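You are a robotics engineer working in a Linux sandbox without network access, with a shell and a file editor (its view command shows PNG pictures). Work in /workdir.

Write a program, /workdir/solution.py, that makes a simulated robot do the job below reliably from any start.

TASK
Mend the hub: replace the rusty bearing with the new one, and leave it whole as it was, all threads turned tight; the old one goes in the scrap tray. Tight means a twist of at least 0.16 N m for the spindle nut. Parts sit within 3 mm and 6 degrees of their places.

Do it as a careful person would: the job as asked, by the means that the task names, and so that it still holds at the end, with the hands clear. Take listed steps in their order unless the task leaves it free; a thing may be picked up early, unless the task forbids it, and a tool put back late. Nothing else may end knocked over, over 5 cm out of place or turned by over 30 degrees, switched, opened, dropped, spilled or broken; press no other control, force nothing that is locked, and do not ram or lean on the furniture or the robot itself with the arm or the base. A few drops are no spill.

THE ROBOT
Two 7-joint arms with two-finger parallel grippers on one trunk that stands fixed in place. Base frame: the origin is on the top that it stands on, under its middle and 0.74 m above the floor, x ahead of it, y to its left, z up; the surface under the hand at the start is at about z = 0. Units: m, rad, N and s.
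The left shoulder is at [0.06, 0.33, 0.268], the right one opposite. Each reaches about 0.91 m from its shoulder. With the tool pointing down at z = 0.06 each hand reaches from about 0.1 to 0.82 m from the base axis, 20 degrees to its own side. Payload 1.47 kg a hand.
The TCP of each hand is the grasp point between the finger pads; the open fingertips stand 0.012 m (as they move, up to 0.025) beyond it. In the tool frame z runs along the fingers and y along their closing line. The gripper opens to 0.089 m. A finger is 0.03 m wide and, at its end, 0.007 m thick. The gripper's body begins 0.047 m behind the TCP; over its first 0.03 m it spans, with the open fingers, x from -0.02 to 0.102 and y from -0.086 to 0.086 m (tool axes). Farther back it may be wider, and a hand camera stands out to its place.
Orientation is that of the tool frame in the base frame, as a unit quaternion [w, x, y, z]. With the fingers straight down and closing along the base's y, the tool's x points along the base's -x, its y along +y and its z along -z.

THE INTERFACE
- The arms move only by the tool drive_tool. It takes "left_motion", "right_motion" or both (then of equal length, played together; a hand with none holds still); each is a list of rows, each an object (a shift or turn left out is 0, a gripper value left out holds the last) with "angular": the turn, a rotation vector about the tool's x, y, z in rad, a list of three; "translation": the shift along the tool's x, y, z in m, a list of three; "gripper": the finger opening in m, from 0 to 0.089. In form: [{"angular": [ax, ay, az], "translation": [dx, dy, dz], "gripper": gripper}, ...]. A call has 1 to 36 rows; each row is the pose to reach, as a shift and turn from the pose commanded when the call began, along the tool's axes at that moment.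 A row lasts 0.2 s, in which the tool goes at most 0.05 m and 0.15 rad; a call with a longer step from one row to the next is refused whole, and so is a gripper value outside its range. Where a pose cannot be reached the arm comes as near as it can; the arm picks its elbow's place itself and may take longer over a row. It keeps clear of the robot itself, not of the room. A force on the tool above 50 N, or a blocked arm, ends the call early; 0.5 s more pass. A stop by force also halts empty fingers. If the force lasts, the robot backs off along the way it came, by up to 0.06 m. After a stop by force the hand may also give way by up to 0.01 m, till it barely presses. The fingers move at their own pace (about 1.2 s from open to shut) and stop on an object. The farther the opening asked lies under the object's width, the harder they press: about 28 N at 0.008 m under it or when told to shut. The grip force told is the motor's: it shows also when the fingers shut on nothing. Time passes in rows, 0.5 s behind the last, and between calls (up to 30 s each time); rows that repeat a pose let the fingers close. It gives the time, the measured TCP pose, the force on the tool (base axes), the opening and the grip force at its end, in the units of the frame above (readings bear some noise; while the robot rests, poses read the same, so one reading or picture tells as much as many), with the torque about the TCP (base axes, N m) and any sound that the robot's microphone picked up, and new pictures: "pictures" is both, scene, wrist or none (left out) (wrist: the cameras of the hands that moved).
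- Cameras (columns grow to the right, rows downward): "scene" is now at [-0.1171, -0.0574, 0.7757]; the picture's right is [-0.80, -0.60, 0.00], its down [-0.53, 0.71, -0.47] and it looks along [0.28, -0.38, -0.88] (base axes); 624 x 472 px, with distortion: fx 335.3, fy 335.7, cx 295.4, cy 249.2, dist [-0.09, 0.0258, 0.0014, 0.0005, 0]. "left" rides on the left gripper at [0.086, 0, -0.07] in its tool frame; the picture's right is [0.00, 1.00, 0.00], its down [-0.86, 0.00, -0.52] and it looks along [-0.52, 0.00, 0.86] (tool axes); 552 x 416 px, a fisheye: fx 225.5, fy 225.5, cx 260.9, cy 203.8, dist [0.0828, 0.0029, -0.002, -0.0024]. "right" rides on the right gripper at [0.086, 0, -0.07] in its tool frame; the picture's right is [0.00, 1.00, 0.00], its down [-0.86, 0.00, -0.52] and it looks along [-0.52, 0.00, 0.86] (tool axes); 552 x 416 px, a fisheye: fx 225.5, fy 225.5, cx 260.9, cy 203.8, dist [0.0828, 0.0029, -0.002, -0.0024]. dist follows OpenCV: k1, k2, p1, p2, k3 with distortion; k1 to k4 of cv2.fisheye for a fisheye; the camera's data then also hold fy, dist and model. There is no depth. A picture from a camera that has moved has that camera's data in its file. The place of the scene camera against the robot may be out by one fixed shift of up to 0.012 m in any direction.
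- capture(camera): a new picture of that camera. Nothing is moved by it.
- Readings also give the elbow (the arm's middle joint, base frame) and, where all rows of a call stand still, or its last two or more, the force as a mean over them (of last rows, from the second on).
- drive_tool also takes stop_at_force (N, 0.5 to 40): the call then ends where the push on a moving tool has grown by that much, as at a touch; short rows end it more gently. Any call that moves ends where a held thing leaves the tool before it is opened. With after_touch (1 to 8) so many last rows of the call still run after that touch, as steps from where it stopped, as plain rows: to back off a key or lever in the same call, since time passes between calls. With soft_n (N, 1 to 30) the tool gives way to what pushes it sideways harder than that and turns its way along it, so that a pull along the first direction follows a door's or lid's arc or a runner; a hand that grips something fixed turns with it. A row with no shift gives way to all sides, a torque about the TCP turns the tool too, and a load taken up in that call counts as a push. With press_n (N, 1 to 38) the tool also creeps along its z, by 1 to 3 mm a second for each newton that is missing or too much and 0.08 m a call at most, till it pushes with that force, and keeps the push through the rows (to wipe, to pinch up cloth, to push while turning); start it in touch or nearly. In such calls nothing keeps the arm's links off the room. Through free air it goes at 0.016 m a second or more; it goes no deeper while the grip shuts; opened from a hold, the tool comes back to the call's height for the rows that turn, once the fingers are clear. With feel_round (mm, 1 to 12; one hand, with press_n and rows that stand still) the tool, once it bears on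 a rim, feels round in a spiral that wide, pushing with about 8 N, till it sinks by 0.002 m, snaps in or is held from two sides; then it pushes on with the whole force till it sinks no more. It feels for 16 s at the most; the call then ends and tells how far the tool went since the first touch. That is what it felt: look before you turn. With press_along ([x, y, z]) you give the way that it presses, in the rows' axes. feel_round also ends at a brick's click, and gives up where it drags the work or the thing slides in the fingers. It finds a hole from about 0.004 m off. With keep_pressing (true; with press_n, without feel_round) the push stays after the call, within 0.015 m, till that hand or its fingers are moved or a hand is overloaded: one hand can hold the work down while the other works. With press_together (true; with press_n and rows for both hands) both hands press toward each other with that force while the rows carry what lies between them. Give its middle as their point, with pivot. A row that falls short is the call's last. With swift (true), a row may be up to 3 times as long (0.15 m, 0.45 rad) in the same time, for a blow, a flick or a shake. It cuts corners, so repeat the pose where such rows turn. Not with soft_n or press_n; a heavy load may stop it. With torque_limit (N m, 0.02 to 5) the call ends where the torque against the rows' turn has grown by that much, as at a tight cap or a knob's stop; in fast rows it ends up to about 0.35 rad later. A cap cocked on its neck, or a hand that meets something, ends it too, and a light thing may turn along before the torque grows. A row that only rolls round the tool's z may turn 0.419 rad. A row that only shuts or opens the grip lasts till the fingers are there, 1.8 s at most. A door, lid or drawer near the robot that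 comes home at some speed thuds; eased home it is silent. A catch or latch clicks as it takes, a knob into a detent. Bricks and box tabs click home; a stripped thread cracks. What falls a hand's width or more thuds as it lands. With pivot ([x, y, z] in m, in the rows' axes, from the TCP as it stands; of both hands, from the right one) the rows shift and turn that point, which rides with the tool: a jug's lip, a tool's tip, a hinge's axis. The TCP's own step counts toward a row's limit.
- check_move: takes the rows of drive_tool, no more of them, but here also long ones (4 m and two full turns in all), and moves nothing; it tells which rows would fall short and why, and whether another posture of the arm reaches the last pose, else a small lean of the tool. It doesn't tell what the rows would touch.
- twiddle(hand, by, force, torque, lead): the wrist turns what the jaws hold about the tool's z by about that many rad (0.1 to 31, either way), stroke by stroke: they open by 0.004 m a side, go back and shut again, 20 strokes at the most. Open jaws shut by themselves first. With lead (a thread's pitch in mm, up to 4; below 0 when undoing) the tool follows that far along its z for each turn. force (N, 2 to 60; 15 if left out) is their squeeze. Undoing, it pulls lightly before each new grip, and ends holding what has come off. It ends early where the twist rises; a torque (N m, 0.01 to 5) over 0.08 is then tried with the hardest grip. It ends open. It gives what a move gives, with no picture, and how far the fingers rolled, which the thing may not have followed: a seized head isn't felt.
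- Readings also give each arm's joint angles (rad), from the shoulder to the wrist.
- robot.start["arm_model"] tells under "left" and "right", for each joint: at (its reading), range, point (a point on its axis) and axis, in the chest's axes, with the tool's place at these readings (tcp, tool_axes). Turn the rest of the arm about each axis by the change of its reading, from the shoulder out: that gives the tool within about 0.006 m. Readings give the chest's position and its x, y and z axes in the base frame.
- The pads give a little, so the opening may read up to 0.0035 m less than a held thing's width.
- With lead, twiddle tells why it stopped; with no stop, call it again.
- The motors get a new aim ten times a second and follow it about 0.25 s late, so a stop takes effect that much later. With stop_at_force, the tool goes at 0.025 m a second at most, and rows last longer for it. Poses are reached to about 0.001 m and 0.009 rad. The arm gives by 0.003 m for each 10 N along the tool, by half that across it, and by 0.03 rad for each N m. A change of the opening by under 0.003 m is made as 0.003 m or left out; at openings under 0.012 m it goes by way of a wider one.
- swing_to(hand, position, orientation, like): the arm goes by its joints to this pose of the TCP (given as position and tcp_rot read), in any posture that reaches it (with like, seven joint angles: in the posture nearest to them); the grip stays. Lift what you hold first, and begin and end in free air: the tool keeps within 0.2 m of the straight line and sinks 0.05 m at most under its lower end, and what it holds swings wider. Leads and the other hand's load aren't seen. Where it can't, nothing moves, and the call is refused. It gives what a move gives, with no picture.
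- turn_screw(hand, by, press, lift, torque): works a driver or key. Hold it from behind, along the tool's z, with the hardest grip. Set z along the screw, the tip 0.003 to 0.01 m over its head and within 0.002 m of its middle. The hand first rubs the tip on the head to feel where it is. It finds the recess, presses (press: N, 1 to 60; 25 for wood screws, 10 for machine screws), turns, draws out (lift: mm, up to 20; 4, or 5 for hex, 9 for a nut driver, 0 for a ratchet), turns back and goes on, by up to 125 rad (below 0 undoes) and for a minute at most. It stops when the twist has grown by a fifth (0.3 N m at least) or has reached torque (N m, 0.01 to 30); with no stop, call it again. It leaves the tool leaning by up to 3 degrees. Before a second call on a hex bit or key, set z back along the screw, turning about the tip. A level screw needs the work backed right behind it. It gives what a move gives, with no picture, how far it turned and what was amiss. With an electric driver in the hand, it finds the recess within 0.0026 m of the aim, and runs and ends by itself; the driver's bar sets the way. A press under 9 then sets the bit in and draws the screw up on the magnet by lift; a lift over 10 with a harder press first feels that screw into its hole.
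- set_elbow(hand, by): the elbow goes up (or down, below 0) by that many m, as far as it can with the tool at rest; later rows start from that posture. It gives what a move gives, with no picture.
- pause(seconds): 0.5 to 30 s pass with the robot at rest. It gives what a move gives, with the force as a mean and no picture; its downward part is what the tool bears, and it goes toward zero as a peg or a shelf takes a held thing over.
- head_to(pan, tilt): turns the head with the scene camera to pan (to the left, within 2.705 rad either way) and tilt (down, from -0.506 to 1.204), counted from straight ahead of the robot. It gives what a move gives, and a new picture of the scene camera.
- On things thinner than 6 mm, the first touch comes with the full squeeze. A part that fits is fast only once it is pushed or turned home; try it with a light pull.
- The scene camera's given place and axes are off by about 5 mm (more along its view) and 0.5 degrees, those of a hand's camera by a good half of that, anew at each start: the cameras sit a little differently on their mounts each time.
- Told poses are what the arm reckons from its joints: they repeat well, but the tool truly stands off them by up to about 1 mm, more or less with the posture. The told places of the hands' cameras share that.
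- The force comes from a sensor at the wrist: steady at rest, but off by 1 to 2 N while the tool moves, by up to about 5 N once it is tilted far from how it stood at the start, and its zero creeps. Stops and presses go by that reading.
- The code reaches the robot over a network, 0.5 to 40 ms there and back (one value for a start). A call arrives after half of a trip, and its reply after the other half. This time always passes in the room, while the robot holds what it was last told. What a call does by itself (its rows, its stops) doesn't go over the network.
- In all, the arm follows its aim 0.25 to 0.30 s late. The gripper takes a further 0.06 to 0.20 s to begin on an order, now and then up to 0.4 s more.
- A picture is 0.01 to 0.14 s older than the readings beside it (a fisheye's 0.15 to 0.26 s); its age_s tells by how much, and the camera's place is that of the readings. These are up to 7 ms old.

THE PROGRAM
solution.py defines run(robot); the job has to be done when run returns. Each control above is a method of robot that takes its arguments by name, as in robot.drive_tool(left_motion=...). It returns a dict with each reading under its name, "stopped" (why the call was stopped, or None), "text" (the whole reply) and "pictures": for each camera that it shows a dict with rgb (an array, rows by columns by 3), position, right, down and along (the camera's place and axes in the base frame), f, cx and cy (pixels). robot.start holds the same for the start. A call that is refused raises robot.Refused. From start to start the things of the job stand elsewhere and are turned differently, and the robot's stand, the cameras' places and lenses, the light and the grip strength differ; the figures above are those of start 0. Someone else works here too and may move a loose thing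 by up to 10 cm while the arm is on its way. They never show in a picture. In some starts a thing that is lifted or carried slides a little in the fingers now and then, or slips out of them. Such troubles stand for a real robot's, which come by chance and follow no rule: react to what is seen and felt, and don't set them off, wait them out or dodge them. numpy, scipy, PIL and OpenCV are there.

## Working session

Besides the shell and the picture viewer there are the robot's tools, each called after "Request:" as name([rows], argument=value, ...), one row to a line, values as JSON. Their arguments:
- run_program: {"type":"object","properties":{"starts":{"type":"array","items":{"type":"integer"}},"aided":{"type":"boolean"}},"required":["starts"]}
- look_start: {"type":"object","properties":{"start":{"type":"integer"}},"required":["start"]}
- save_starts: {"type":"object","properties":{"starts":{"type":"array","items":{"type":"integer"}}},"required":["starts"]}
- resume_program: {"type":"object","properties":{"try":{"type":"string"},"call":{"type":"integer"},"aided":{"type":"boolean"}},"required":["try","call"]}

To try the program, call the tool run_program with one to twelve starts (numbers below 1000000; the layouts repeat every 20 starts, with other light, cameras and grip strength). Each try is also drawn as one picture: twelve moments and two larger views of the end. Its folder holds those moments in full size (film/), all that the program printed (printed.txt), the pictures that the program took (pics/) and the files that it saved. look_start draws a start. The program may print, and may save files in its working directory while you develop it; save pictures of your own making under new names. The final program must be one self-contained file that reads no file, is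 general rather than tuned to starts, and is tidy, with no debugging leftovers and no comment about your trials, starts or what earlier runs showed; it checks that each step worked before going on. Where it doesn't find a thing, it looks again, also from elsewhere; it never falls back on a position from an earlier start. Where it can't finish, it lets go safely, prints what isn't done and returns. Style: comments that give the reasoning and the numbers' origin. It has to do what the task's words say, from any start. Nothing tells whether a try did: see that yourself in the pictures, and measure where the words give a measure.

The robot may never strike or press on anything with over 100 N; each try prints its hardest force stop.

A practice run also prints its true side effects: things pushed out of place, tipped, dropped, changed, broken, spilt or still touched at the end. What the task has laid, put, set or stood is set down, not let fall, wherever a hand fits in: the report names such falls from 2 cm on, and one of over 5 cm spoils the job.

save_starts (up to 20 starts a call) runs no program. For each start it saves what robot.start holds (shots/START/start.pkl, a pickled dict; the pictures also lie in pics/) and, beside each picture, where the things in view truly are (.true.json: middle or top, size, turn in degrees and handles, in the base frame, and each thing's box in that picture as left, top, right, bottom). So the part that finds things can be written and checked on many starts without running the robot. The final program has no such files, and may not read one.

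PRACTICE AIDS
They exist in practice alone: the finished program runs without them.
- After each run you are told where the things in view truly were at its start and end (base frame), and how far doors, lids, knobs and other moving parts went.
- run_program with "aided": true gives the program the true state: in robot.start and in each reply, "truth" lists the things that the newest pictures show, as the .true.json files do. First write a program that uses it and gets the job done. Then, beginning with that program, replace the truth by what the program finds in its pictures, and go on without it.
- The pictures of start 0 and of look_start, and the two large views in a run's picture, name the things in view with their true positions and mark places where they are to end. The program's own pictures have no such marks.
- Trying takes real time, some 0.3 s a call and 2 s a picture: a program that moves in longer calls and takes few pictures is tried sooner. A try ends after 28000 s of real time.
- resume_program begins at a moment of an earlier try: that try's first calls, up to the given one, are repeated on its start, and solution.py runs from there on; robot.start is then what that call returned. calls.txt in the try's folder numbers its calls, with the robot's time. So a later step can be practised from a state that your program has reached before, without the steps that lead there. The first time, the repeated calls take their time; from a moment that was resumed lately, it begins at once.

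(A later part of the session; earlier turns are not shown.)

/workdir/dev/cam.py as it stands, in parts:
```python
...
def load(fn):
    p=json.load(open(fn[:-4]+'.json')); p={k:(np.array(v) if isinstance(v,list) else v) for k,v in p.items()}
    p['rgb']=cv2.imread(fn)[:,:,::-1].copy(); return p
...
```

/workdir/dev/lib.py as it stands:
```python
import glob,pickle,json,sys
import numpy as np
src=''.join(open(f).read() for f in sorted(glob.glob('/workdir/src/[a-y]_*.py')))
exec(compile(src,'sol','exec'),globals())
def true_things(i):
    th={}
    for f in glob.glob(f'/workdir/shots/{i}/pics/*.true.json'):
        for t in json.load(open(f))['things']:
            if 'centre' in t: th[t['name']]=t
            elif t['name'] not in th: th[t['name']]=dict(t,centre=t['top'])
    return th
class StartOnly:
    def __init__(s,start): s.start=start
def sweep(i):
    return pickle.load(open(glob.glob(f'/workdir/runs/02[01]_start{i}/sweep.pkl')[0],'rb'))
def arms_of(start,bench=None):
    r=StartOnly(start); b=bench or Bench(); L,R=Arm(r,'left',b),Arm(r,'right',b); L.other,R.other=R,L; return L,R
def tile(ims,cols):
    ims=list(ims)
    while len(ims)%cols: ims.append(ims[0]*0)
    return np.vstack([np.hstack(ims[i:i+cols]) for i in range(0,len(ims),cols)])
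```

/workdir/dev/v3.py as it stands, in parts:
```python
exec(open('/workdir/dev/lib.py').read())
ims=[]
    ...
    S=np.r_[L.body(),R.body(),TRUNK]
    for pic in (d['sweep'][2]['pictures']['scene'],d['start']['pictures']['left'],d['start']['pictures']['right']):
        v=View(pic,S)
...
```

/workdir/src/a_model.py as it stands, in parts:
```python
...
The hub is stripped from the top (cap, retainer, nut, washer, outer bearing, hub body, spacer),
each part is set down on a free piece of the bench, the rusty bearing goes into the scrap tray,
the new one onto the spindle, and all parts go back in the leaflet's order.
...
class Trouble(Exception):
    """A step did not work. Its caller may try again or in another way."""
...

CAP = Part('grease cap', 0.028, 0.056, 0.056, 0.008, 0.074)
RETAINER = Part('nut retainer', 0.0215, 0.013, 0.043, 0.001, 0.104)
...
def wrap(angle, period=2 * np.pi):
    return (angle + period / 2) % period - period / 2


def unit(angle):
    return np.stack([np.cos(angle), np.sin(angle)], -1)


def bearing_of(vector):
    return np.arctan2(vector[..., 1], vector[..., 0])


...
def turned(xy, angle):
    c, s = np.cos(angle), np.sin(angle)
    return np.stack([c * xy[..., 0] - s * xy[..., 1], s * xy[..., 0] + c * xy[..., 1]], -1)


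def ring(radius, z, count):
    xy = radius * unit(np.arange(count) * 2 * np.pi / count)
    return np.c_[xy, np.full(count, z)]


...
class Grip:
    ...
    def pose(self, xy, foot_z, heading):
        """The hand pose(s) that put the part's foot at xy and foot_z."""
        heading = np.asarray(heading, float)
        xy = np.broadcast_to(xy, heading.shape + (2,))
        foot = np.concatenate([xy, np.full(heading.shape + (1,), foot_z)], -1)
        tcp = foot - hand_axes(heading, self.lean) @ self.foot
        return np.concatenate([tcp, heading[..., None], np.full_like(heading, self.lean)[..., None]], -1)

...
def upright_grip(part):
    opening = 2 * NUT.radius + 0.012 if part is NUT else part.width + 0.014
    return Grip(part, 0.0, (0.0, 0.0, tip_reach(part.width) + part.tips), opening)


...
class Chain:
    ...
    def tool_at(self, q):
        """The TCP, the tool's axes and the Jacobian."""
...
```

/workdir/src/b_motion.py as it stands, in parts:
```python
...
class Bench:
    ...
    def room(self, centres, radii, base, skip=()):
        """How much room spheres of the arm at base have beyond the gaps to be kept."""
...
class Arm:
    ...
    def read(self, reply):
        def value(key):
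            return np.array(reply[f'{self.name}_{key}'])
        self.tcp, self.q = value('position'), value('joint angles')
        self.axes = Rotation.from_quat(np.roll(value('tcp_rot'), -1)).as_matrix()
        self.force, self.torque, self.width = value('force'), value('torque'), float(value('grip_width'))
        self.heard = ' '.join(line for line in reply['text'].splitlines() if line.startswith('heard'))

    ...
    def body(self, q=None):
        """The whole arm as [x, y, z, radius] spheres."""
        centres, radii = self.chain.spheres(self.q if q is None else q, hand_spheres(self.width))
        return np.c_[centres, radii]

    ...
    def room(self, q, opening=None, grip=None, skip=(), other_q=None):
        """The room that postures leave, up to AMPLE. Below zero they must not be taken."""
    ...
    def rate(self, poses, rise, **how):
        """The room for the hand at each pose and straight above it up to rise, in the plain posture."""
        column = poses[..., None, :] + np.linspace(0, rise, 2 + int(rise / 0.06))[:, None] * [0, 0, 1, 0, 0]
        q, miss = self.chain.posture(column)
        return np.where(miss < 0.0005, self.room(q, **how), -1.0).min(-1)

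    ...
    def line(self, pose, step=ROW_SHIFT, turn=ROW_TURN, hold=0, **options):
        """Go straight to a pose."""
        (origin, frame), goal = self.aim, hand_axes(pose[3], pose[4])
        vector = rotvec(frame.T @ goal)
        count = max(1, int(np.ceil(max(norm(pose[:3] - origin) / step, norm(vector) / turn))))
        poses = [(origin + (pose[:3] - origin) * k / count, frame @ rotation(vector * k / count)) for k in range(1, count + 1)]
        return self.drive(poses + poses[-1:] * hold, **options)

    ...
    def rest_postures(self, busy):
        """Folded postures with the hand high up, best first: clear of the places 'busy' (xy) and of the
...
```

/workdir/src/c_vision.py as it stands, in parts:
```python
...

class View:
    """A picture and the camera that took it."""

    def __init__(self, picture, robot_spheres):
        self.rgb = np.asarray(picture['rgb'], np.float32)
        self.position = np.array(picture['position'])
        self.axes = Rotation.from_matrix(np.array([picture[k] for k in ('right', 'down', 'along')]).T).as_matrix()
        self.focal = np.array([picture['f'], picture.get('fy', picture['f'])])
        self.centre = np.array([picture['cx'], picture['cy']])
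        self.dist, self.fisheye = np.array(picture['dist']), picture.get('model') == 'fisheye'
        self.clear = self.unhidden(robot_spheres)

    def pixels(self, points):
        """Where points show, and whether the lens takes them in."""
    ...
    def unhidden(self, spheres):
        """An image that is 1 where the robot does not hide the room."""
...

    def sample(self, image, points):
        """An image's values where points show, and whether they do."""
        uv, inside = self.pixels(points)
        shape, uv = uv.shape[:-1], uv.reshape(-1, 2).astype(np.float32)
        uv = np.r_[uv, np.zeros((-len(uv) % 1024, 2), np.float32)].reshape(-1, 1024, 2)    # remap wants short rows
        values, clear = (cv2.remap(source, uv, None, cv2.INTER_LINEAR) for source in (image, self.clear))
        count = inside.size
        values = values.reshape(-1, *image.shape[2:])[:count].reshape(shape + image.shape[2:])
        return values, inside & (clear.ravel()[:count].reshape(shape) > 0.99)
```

View /workdir/pics/m1.png

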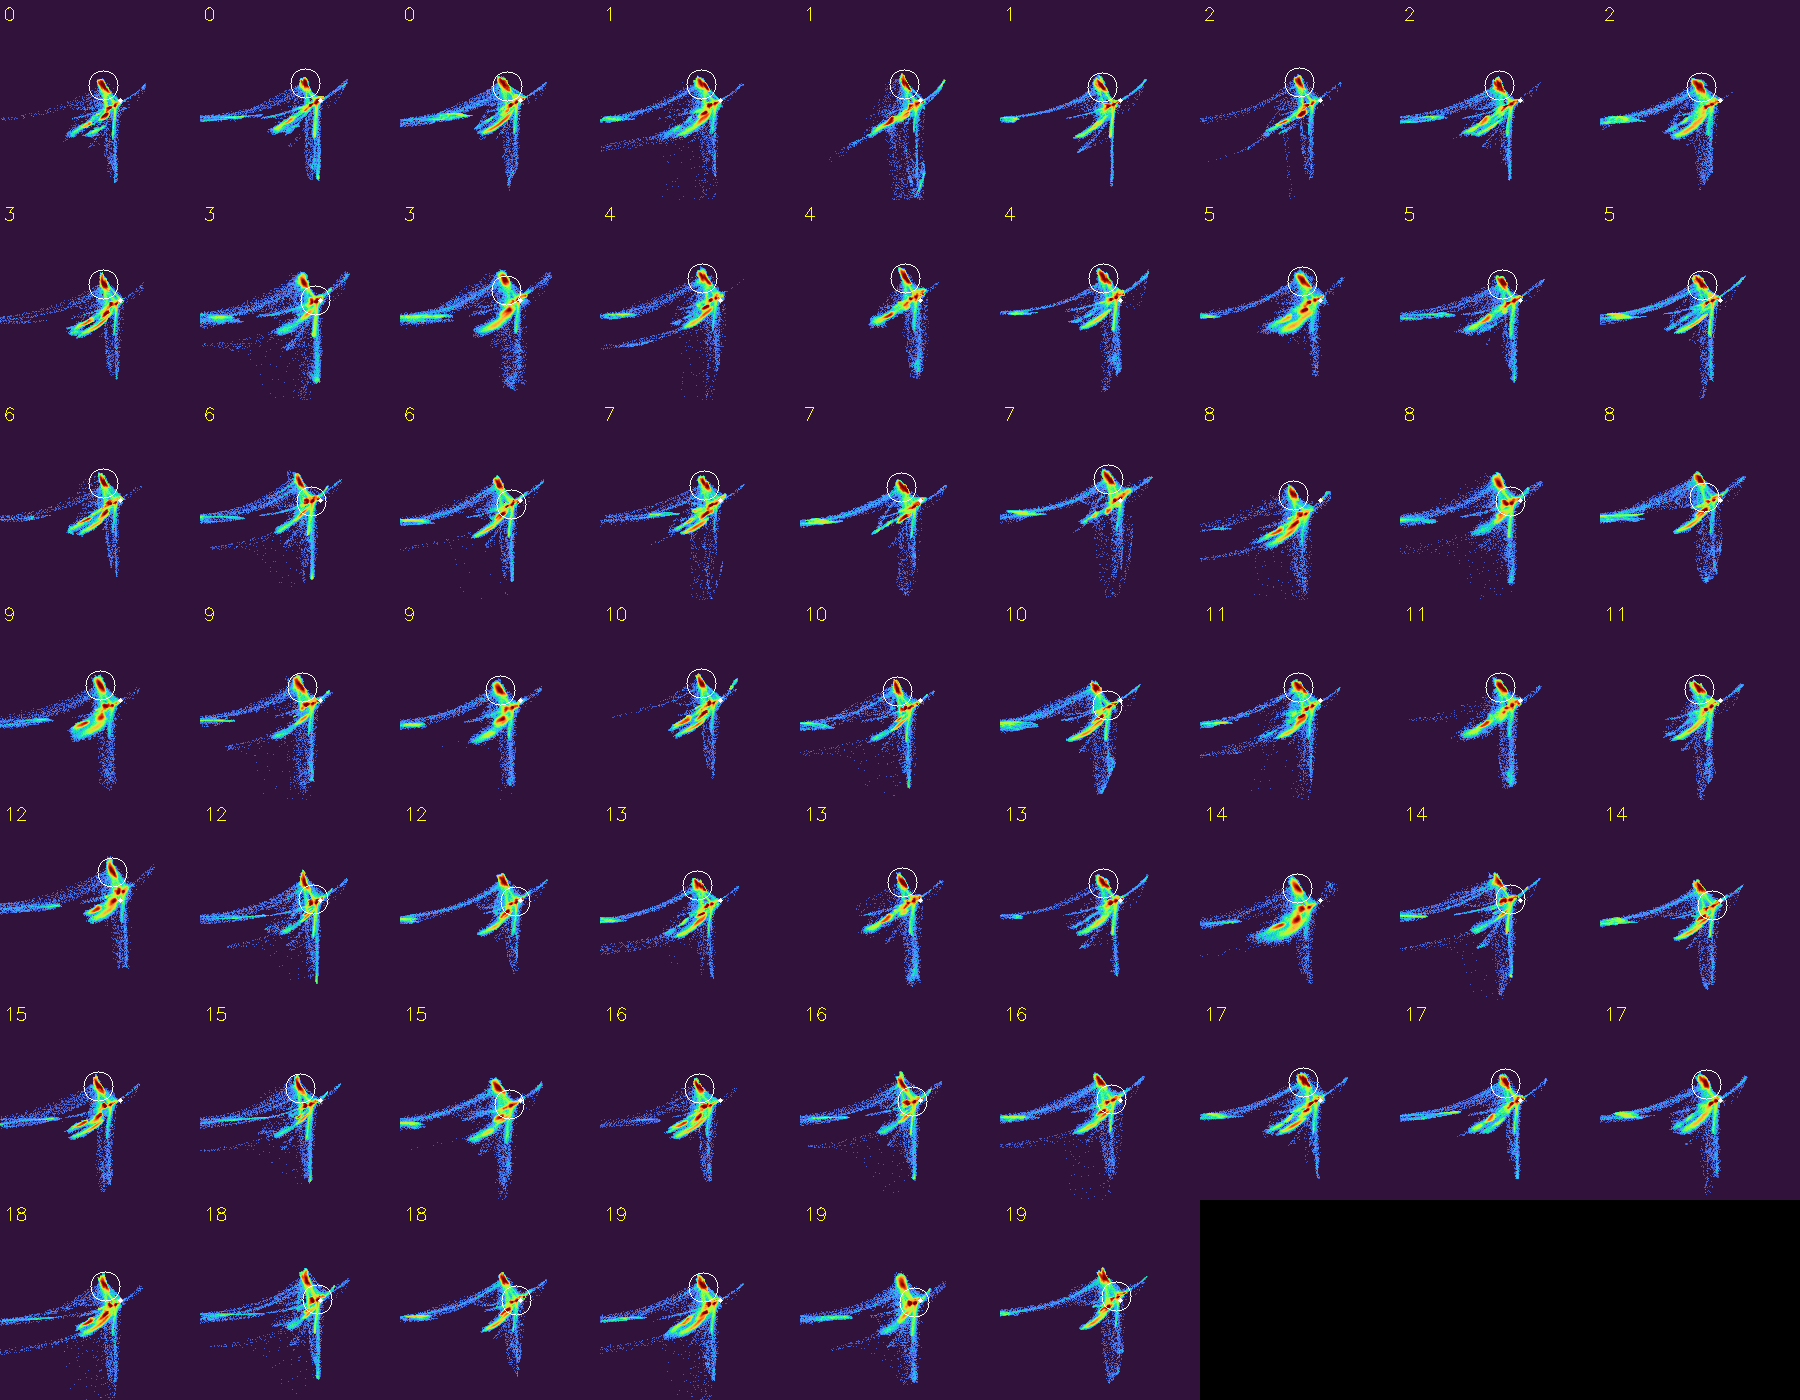

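```bash
cd /workdir && python3 - <<'EOF'
s=open('src/c_vision.py').read()
s=s.replace("""        self.clear = self.unhidden(robot_spheres)
""","""        self.clear = self.unhidden(robot_spheres)
        self.hues = self.classify()
""")
s=s.replace("""    def sample(self, image, points):""",'''    def classify(self):
        """How much each pixel looks like the green bench, yellow, red, and blue, each from 0 to 1.
        Logs of colour ratios are free of shadows. The bench itself shows the camera's colour cast."""
        red, green, blue = np.moveaxis(np.log(cv2.GaussianBlur(self.rgb, (0, 0), 0.8) + 4), -1, 0)
        # White, wood and the usual casts lie along 'warm'; the bench lies 0.23 off that line.
        greenness = 0.85 * (green - red) + 0.5 * (green - blue)
        warm = 0.5 * (red - green) + 0.85 * (green - blue)
        top = (greenness > 0.13) & (np.abs(warm - 0.07) < 0.3) & (self.clear > 0.99) & (green > 3.2)
        greenness -= np.median(greenness[top]) if top.sum() > 2000 else 0.23
        warm -= np.median(warm[top]) if top.sum() > 2000 else 0.07
        return np.dstack([ramp(greenness, -0.15, -0.09) * ramp(np.abs(warm), 0.2, 0.12),
                          ramp(warm, 0.3, 0.6) * ramp(greenness, -0.15, 0.0),
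                          ramp(greenness, -0.35, -0.55),
                          ramp(warm, -0.25, -0.45)]).astype(np.float32)

    def sample(self, image, points):''')
s=s.replace("""class View:""",'''GREEN, YELLOW, RED, BLUE = range(4)


def ramp(value, zero, one):
    return np.clip((value - zero) / (one - zero), 0, 1)


class View:''')
s+='''

class TopView:
    """Several pictures merged into maps of level planes, in which things are looked for by templates."""
    CELL = 0.005

    def __init__(self, views, low, high):
        self.views, self.maps = views, {}
        self.xy = np.stack(np.meshgrid(*(np.arange(a, b, self.CELL) for a, b in zip(low, high)), indexing='ij'), -1)

    def level(self, z):
        """The mean hues at a height over the pictures that show each place, and whether any does."""
        if z not in self.maps:
            points = np.dstack([self.xy, np.full(self.xy.shape[:2], z)])
            hues, shown = zip(*(view.sample(view.hues, points) for view in self.views))
            count = np.sum(shown, 0)
            total = np.sum([h * s[..., None] for h, s in zip(hues, shown)], 0)
            self.maps[z] = total / np.maximum(count, 1)[..., None], count > 0
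        return self.maps[z]

    def response(self, template, turn=0.0):
        """A template is a list of (hue, weight, points). Places that no picture shows speak against it."""
        total = np.zeros(self.xy.shape[:2], np.float32)
        for hue, weight, points in template:
            for z in np.unique(points[:, 2]):
                hues, shown = self.level(z)
                cells = np.rint(turned(points[points[:, 2] == z, :2], turn) / self.CELL).astype(int)
                pad, (rows, columns) = np.abs(cells).max(), total.shape
                image = np.pad(np.where(shown, hues[..., hue], 0.35 if hue == GREEN else 0), pad).astype(np.float32)
                for i, j in cells + pad:
                    total += weight / len(points) * image[i:i + rows, j:j + columns]
        return total

    def find(self, template, turns, allowed):
        """The best place and turn for a template, and its score. allowed(xy, turn) rules places out."""
        best = -np.inf, None
        for turn in turns:
            score = np.where(allowed(self.xy, turn), self.response(template, turn), -9)
            cell = np.unravel_index(score.argmax(), score.shape)
            if score[cell] > best[0]:
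                best = score[cell], np.r_[self.xy[cell], turn]
        return best[1], best[0]


def square(half, z, count=5):
    side = np.c_[np.full(count, half), np.linspace(-half, half, count + 1)[1:]]
    return np.concatenate([np.c_[turned(side, k * np.pi / 2), np.full(count, z)] for k in range(4)])


def sheet_points(along, share):
    """Points in the plane of the leaflet's sheet, by their place along it and share of its height."""
    along, share = (a.ravel() for a in np.meshgrid(along, share))
    return np.c_[share * LEAFLET_LEAN, along, np.maximum(share, 0) * LEAFLET_TOP]


# Each thing hides the bench within its outline and leaves it to be seen just outside.
LEAFLET_TEMPLATE = (
    (GREEN, -0.6, sheet_points(np.linspace(-0.2, 0.2, 11), [0.04])),
    (GREEN, 0.6, sheet_points(np.linspace(-0.2, 0.2, 11), [-0.08])),
    (GREEN, -0.8, sheet_points([-0.2, 0, 0.2], [0.04, 0.3, 0.6, 0.95])),
    (GREEN, 0.5, sheet_points([-0.222, 0.222], [0.04, 0.3, 0.6])),
)
TRAY_TEMPLATE = ((YELLOW, 1.0, np.r_[square(0.058, 0.025), square(0.03, 0.025, 2)]), (YELLOW, -0.7, square(0.076, 0.025)))
HUB_TEMPLATE = ((GREEN, -1.0, np.r_[ring(0.055, 0.025, 16), ring(0.02, 0.09, 6)]), (GREEN, 0.8, ring(0.095, 0.025, 20)),
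                (RED, 1.5, ring(0.07, 0.010, 24)), (YELLOW, -1.0, ring(0.04, 0.025, 8)))


def bench_outline(views):
    """The bench top as four outward normals and the distances of its edges along them."""
    top = TopView(views, (-1.0, -1.2), (1.4, 1.2))
    green = cv2.morphologyEx((top.level(0.0)[0][..., GREEN] > 0.6).astype(np.uint8), cv2.MORPH_OPEN, np.ones((5, 5)))
    # The arms cut the bench into pieces in the pictures; specks of green elsewhere are smaller.
    _, labels, stats, _ = cv2.connectedComponentsWithStats(green)
    xy = top.xy[(green > 0) & (stats[:, cv2.CC_STAT_AREA] > 150)[labels]]
    if len(xy) < 4000:
        raise Trouble('the bench is not to be seen')
    normals = unit(np.radians(cv2.minAreaRect(xy.astype(np.float32))[2]) + np.arange(4) * np.pi / 2)
    return normals, (xy @ normals.T).max(0)
'''
open('src/c_vision.py','w').write(s)
EOF
cat > dev/v4.py <<'EOF'
exec(open('/workdir/dev/lib.py').read())
import time
ims=[]; tabs={}
for i in range(20):
    d=sweep(i); L,R=arms_of(d['start']); t=time.time()
    S=np.r_[L.body(),R.body(),TRUNK]
    views=[View(r['pictures']['scene'],S) for r in d['sweep']]+[View(p,S) for p in d['start']['pictures'].values()]
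    N,E=bench_outline(views[:5]); tabs[i]=(N,E)
    corners=np.array([N[k]*E[k]+N[(k+1)%4]*E[(k+1)%4] for k in range(4)])
    top=TopView(views,corners.min(0)-0.05,corners.max(0)+0.05)
    inside=lambda xy,m: (E-xy@N.T).min(-1)>m
    def allowed(xy,turn):
        ok=inside(xy+turned(np.array([LEAFLET_DEPTH/2,0]),turn),0.06)
        for s in (-1,1): ok&=inside(xy+turned(np.array([0,s*LEAFLET_HALF]),turn),-0.01)
        return ok
    lf,sl=top.find(LEAFLET_TEMPLATE,np.radians(np.arange(0,360,4)),allowed)
    tr,st=top.find(TRAY_TEMPLATE,np.radians(np.arange(0,90,3)),lambda xy,t:inside(xy,0.04))
    hb,sh=top.find(HUB_TEMPLATE,[0],lambda xy,t:inside(xy,0.04))
    T=true_things(i); l=T['trailer hub leaflet']; a=np.radians(l['yaw']+90); lt=np.array(l['centre'][:2])-0.0965*unit(a)
    print(i,'size',(E[:2]+E[2:]).round(3),np.degrees(bearing_of(N[0])).round(1),'leaf %.2f'%sl,(turned(lf[:2]-lt,-a)*1000).round(),np.degrees(wrap(lf[2]-a)).round(),
      'tray %.2f'%st,((tr[:2]-T['scrap tray']['centre'][:2])*1000).round(),np.degrees(wrap(tr[2]-np.radians(T['scrap tray']['yaw']),np.pi/2)).round(),
      'hub %.2f'%sh,((hb[:2]-T['grease cap']['centre'][:2])*1000).round(),'%.1fs'%(time.time()-t))
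    top=TopView(views,(-0.45,-1.1),(1.25,1.1)); h,sh=top.level(0.0)
    ims.append((np.dstack([h[...,BLUE]+0.3*~sh,h[...,GREEN]*0.7+h[...,YELLOW],h[...,RED]+h[...,YELLOW]]).clip(0,1)*255).astype('u1')[::-1,::-1])
cv2.imwrite('/workdir/pics/m1.png',tile(ims,4))
pickle.dump(tabs,open('/workdir/dev/tables.pkl','wb'))
EOF
python3 dev/v4.py
```

```text
0 size [0.858 1.264] 0.7 leaf 0.95 [9. 4.] 2.0 tray 0.82 [2. 2.] 4.0 hub 1.07 [18.  1.] 1.8s
1 size [1.275 0.86 ] 90.0 leaf 0.99 [ 6. -2.] 0.0 tray 0.97 [ 4. -3.] -1.0 hub 0.88 [8. 5.] 1.9s
2 size [0.856 1.264] 0.4 leaf 1.05 [ 5. -2.] 1.0 tray 0.89 [-1. -1.] 3.0 hub 1.07 [15. -3.] 1.9s
3 size [0.857 1.28 ] 44.5 leaf 0.50 [10. 12.] -3.0 tray 0.88 [-3. -5.] 2.0 hub 1.03 [3. 5.] 3.4s
4 size [1.272 0.866] 89.6 leaf 0.82 [6. 7.] -1.0 tray 0.92 [-1.  0.] -2.0 hub 1.04 [9. 8.] 1.8s
5 size [1.265 0.85 ] 90.0 leaf 1.10 [ 4. -4.] 0.0 tray 0.93 [ 0. -2.] 1.0 hub 1.05 [8. 5.] 1.8s
6 size [0.852 1.257] 44.8 leaf 0.79 [-0.  8.] -2.0 tray 0.91 [-5. -0.] -1.0 hub 1.02 [ 0. -2.] 3.3s
7 size [1.273 0.858] 0.3 leaf 0.86 [ 6. -0.] 2.0 tray 0.85 [-2.  4.] -4.0 hub 0.72 [18.  3.] 1.7s
8 size [0.859 1.273] 45.0 leaf 0.74 [-3.  0.] -1.0 tray 0.95 [ 0. -5.] 1.0 hub 1.02 [  9. -10.] 3.3s
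9 size [0.859 1.273] 45.0 leaf 0.83 [ 4. -6.] 0.0 tray 0.84 [-1.  1.] -2.0 hub 0.98 [13. -9.] 3.2s
10 size [0.838 1.223] 45.0 leaf 0.76 [2. 4.] 2.0 tray 0.96 [-2.  1.] -2.0 hub 1.10 [2. 2.] 3.1s
11 size [1.26  0.855] 90.0 leaf 0.99 [ 3. -1.] 1.0 tray 0.94 [ 3. -4.] -2.0 hub 1.08 [13.  5.] 1.8s
12 size [0.863 1.276] 45.0 leaf 0.89 [ 4. -6.] 1.0 tray 0.79 [3. 1.] -1.0 hub 0.97 [18. -7.] 3.4s
13 size [0.864 1.28 ] 0.6 leaf 0.95 [3. 7.] 1.0 tray 0.98 [7. 3.] 3.0 hub 1.05 [4. 8.] 1.9s
14 size [0.867 1.283] 44.6 leaf 0.70 [ 2. -5.] -1.0 tray 0.81 [-1. -0.] 0.0 hub 0.92 [ 5. -4.] 3.3s
15 size [0.867 1.273] 44.6 leaf 0.88 [11. -6.] -2.0 tray 0.79 [7. 1.] -2.0 hub 0.97 [22. -3.] 3.3s
16 size [0.861 1.276] 44.8 leaf 0.80 [2. 2.] -2.0 tray 0.95 [ 0. -1.] 4.0 hub 0.99 [12. -9.] 3.3s
17 size [1.268 0.861] 89.0 leaf 0.90 [ 2. -4.] 1.0 tray 0.87 [-4. -5.] 3.0 hub 0.99 [ 3. -5.] 1.8s
18 size [0.866 1.273] 45.0 leaf 0.89 [ 4. -4.] 1.0 tray 0.83 [ 2. -1.] 2.0 hub 0.87 [  6. -17.] 2.9s
19 size [0.873 1.283] 45.0 leaf 0.89 [ 6. -5.] 0.0 tray 0.85 [ 0. -3.] -5.0 hub 1.06 [14. -8.] 2.9s
```

View /workdir/pics/m1.png

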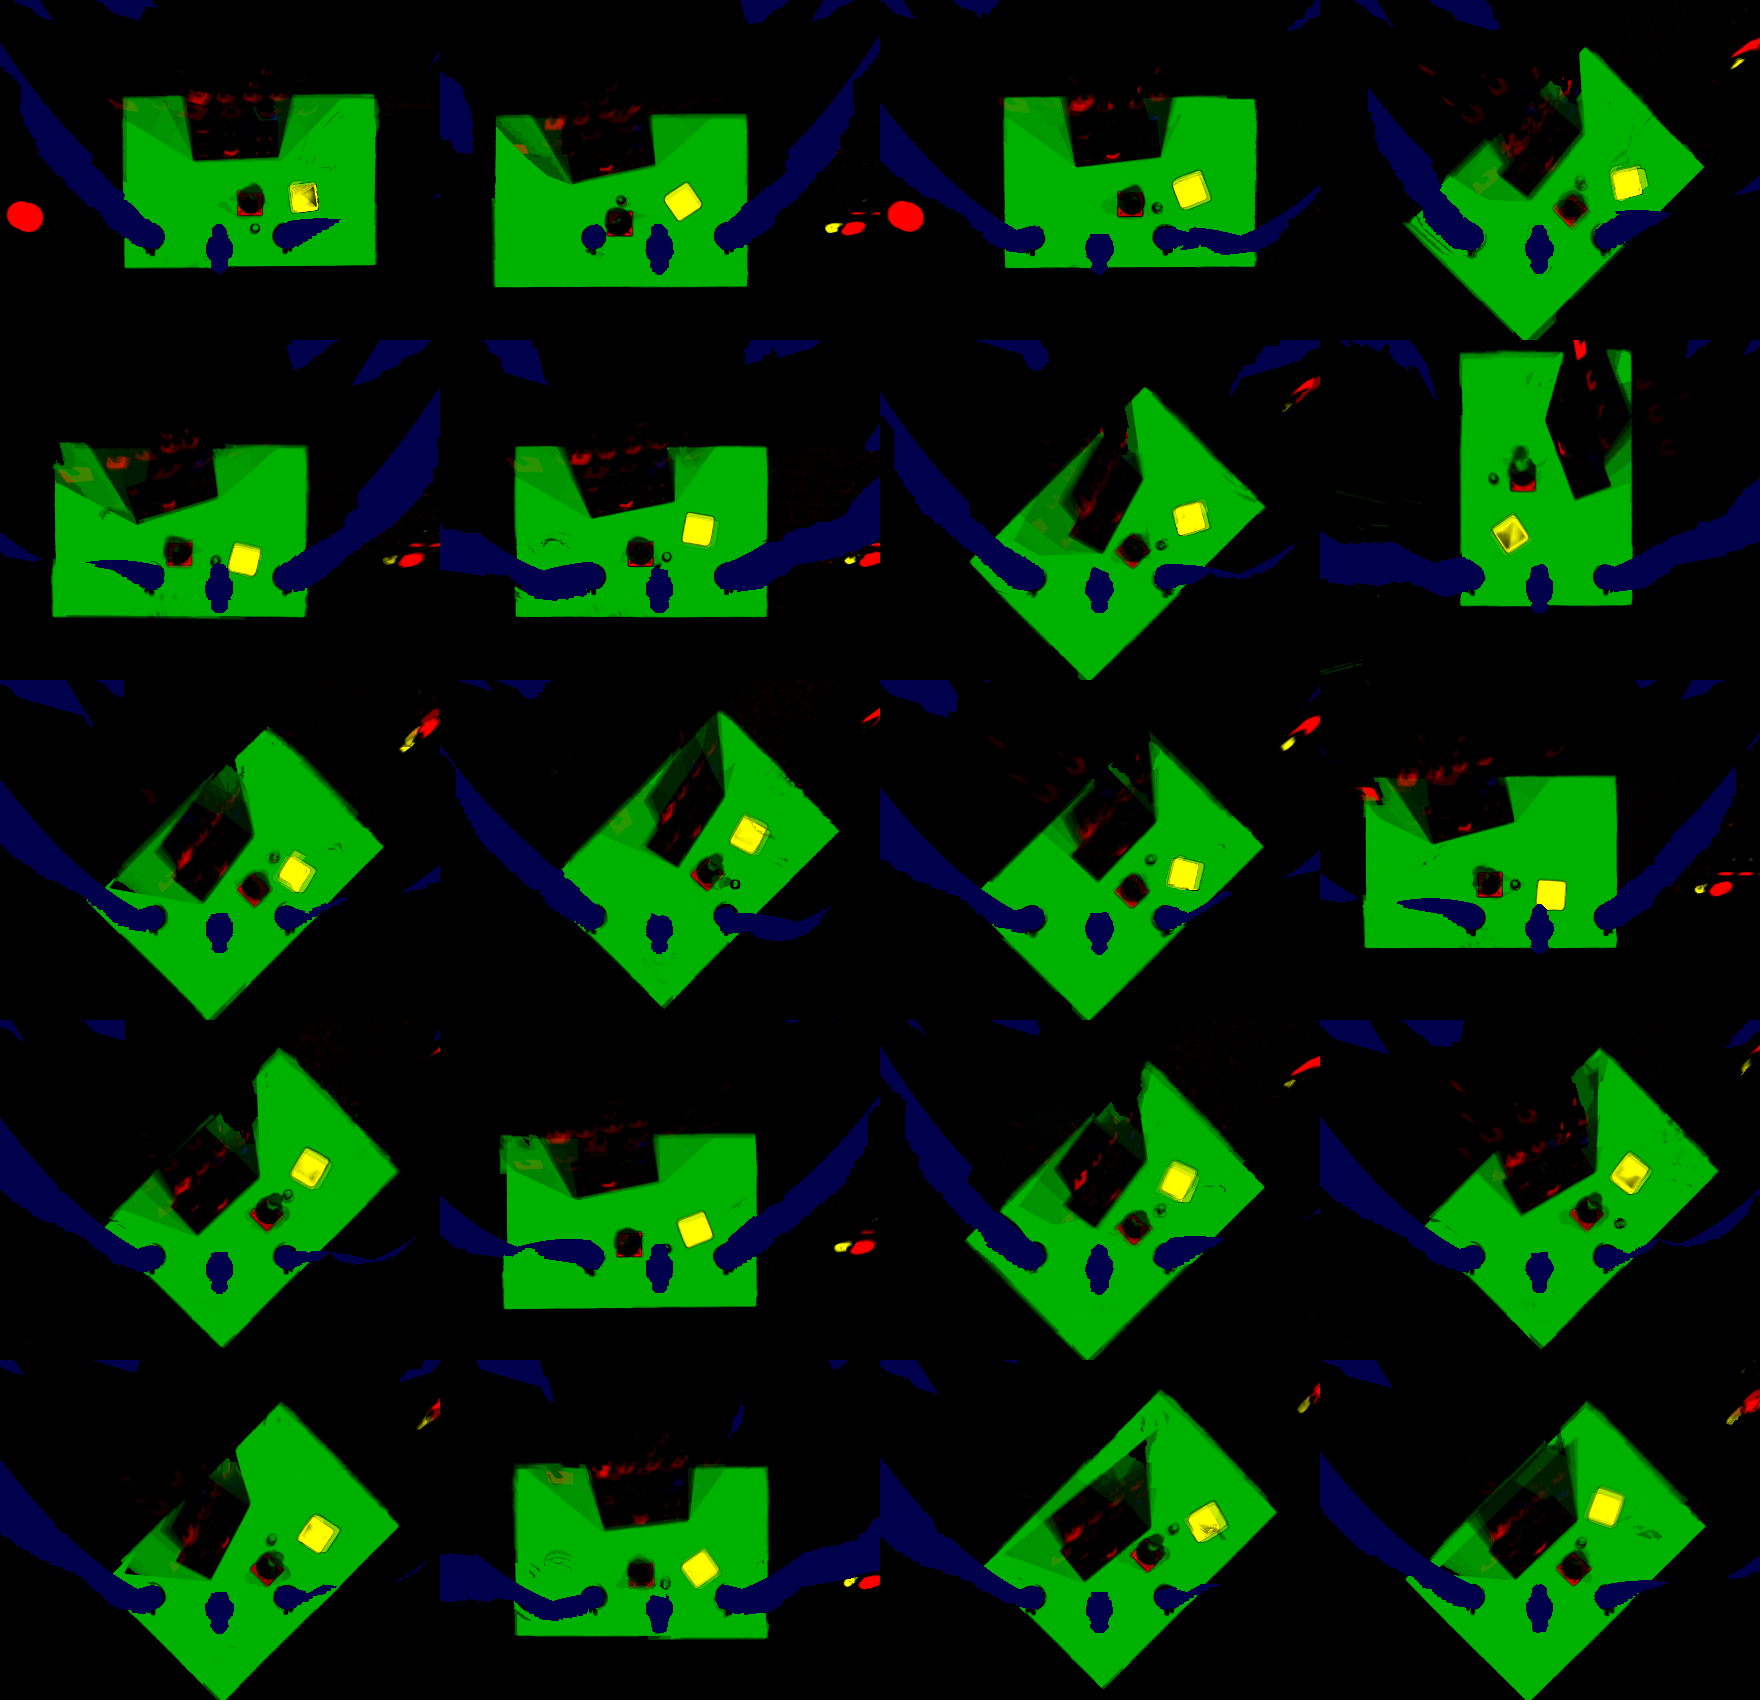

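```bash
cd /workdir && cat >> dev/lib.py <<'EOF'
def true_bench(i):
    T=true_things(i); b=Bench()
    b.normals,b.edges=pickle.load(open('/workdir/dev/tables.pkl','rb'))[i]
    l=T['trailer hub leaflet']; a=np.radians(l['yaw']+90); b.leaflet=np.r_[np.array(l['centre'][:2])-0.0965*unit(a),a]
    b.fence=b.edges+np.where(b.normals@unit(a)>0.5,0,0.2)
    b.hub=np.array(T['grease cap']['centre'][:2]); b.tray=np.r_[T['scrap tray']['centre'][:2],np.radians(T['scrap tray']['yaw'])]
    b.loose={NEW:np.array(T['new bearing']['centre'][:2])}
    return b
def set_q(A,q):
    A.q=np.array(q); A.tcp,A.axes,_=A.chain.tool_at(A.q); A.aim=A.tcp,A.axes
def bar(r): return ''.join('#' if v>0.01 else '+' if v>0 else '.' for v in r)
EOF
cat > dev/p1.py <<'EOF'
exec(open('/workdir/dev/lib.py').read())
import time
for i in range(20):
    st=sweep(i)['start']; b=true_bench(i)
    for k in (0,1):
        A=arms_of(st,b)[k]; t=time.time()
        r0=A.room(A.q)
        rp=A.other.rest_postures(np.array([b.hub,b.loose[NEW],b.tray[:2]]))
        if not len(rp): print(i,A.name,'NO REST'); continue
        set_q(A.other,rp[0])
        b.fitted=[RUSTY,*reversed(STACK)]
        g=upright_grip(BODY); up=A.rate(g.pose(b.hub,BODY.seat,HEADINGS),0.11,opening=g.opening,skip=('hub',))
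        g=upright_grip(NUT); nut=A.rate(g.pose(b.hub,NUT.seat,HEADINGS),0.02,opening=g.opening,skip=('hub',))
        b.fitted=[]
        g=RUSTY_GRIP; ru=A.rate(g.pose(b.hub,RUSTY.seat,HEADINGS),0.10,opening=g.opening,skip=('hub',))
        g=NEW_GRIP; nw=A.rate(g.pose(b.hub,RUSTY.seat,HEADINGS),0.10,opening=g.opening,skip=('hub',))
        pk=A.rate(g.pose(b.loose[NEW],0,HEADINGS),0.10,opening=g.opening,skip=(NEW,))
        g=RUSTY_GRIP; tr=A.rate(g.pose(b.tray[:2],TRAY_FLOOR,HEADINGS),0.06,opening=g.opening)
        g=upright_grip(RUSTY); tu=A.rate(g.pose(b.tray[:2],TRAY_FLOOR,HEADINGS),0.06,opening=g.opening)
        pu=A.rate(g.pose(b.loose[NEW],0,HEADINGS),0.10,opening=g.opening,skip=(NEW,))
        print('%2d'%i,A.name[0],'%.3f'%r0,'up',bar(up),'nut',bar(nut),'lean',bar(np.minimum(ru,nw)),'pick',bar(pk),'%2d'%(pu>0).sum(),'tray',bar(tr),'%2d'%(tu>0).sum())
EOF
python3 dev/p1.py
```

```text
 0 l 0.020 up ######+..############### nut ######+..############### lean #######.#.##++...####### pick ........................ 12 tray ........................  0
 0 r 0.020 up ........................ nut +++++++++++++++..+++++++ lean #########++..........+## pick ..........+.............  0 tray ........................  0
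 1 l 0.020 up ........................ nut ........................ lean ................++++++++ pick +.......................  0 tray ........................ 22
 1 r 0.020 up ######....######+..+#### nut ######....######+..+#### lean ++#++.........##.++####+ pick +.......................  2 tray ........................ 22
 2 l 0.020 up ######+..############### nut ######+..############### lean #######.#.###....++##### pick ..+......+.............. 13 tray ........................  0
 2 r 0.019 up ........................ nut +++++++++++++++..+++++++ lean #########++..........+## pick ..+.....................  0 tray ........................  0
 3 l 0.020 up ######...############### nut ######...############### lean #######.######....####++ pick #+++++++......+++....... 16 tray ........................  0
 3 r 0.018 up ........................ nut ........................ lean ########++............++ pick ##++++++..........+++### 16 tray ........................ 22
 4 l 0.020 up ........................ nut ........................ lean ++..............++###### pick ###...................++  7 tray ........................ 22
 4 r 0.020 up ################+..##### nut ################+..##### lean ######.....+#####.###### pick ###...................++  7 tray ........................  0
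 5 l 0.020 up +++++++..+++++++++++++++ nut +++++++..+++++++++++++++ lean ##++.............++##### pick .................+#+....  4 tray ........................ 22
 5 r 0.020 up ################...##### nut ################...##### lean #######++####.....+##### pick ........................  6 tray ........................  0
 6 l 0.020 up ######...############### nut ######...############### lean #+......+#####....++#### pick .+++......+............. 20 tray ........................  0
 6 r 0.013 up ........................ nut ........................ lean ##+...+#++............+# pick ++++...................+  0 tray ........................ 22
 7 l 0.008 up #########+..############ nut #########+..############ lean ######++##.##########... pick ++++######+.++++......++ 22 tray ........................ 22
 7 r 0.014 up #############+..+####### nut #############+..+####### lean ........#######.#######. pick ..........+++++.........  0 tray ........................ 22
 8 l 0.020 up ######...############### nut ######...############### lean #######.######....#++### pick .....+#+................ 22 tray ........................  0
 8 r 0.020 up ........................ nut ........................ lean ########++............+# pick ###++###...........++++# 22 tray ........................  0
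 9 l 0.020 up ######+..+############## nut ######+..+############## lean #+.++##.####+..........# pick ........+...............  0 tray ........................  0
 9 r 0.017 up ........................ nut ........................ lean ####+##++..........++### pick +#................++###+  0 tray ........................ 21
10 l 0.020 up ######...############### nut ######...############### lean #######.######....###### pick ......++.....#+......... 22 tray ........................  0
10 r 0.020 up ........................ nut ........................ lean ########++............+# pick +.....+#...........+#### 21 tray ........................  0
11 l 0.020 up ........................ nut ........................ lean ##++.............+++#### pick ....................+...  0 tray ........................ 18
11 r 0.020 up ################...##### nut ################...##### lean ##...........+###.++#### pick ....................+... 10 tray ........................ 19
12 l 0.020 up ######+..+############## nut ######+..+############## lean #######.####+..........+ pick ........................  0 tray ........................  0
12 r 0.020 up ........................ nut ........................ lean #######++..........+++## pick ..................+..... 12 tray ........................ 21
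13 l 0.018 up ........................ nut ........................ lean ++................###### pick ........................  0 tray ........................ 21
13 r 0.020 up ################+..+#### nut ################+..+#### lean #####+....+..+.....##### pick ........................  0 tray ........................  0
14 l 0.003 up ######...############### nut ######...############### lean ######+.######....##+### pick .+####.................. 22 tray ........................  0
14 r 0.020 up ........................ nut ........................ lean ########++............+# pick .+####............+.....  0 tray ........................ 22
15 l 0.020 up ######+..+############## nut ######+..+############## lean #######.####+..........# pick ..#.....+...............  0 tray ........................  0
15 r 0.019 up ........................ nut ........................ lean #######++..........++### pick ###..............++###++  0 tray ........................ 21
16 l 0.020 up ######..+####+.+######## nut ######..+####+.+######## lean +######.####..........++ pick .#++++++.......+........ 22 tray ........................  0
16 r 0.018 up ........................ nut ........................ lean +####+++..............++ pick ###++++++........+..+### 21 tray ........................ 22
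17 l 0.020 up +++++++..+++++++++++++++ nut +++++++..+++++++++++++++ lean ##++.............+###### pick ........................  0 tray ........................ 21
17 r 0.020 up ################...##### nut ################...##### lean #######++####.....+##### pick ........................  0 tray ........................  0
18 l 0.020 up ######+..+############## nut ######+..+############## lean ......+.####+........... pick ............#...........  0 tray ........................  0
18 r 0.020 up ........................ nut ........................ lean ......+++..........++### pick ####...........++.....## 22 tray ........................ 22
19 l 0.020 up ######...############### nut ######...############### lean +######.######....####++ pick ........................ 11 tray ........................  0
19 r 0.020 up ........................ nut ........................ lean +#######++............++ pick ........................ 11 tray ........................ 22
```

```bash
cd /workdir && cat > dev/geo5.py <<'EOF'
exec(open('/workdir/dev/lib.py').read())
def load(fn):
    p=json.load(open(fn[:-4]+'.json')); p['rgb']=cv2.imread(fn)[:,:,::-1].copy(); return p
H=np.array([0.222,-0.155])
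ims=[]
for fn,z in (('013_start0/pics/320_left',0.012),('013_start0/pics/341_left',0.028),('013_start0/pics/341_left',0.052),('017_start0/pics/536_left',0.052)):
    v=View(load(f'/workdir/runs/{fn}.png'),TRUNK)
    g=np.arange(0.09,-0.09,-0.0004); P=np.stack([*np.meshgrid(g+H[0],g+H[1],indexing='ij'),np.full((len(g),len(g)),z)],-1)
    im=v.sample(v.rgb,P)[0].astype('u1')[:,:,::-1].copy()
    for r in (0.05,0.064): cv2.circle(im,(225,225),int(r/0.0004),(0,255,255),1)
    cv2.rectangle(im,(225-155,225-155),(225+155,225+155),(255,255,0),1); ims.append(im)
cv2.imwrite('/workdir/pics/m1.png',tile(ims,4))
EOF
python3 dev/geo5.py
```

```text
(no output)
```

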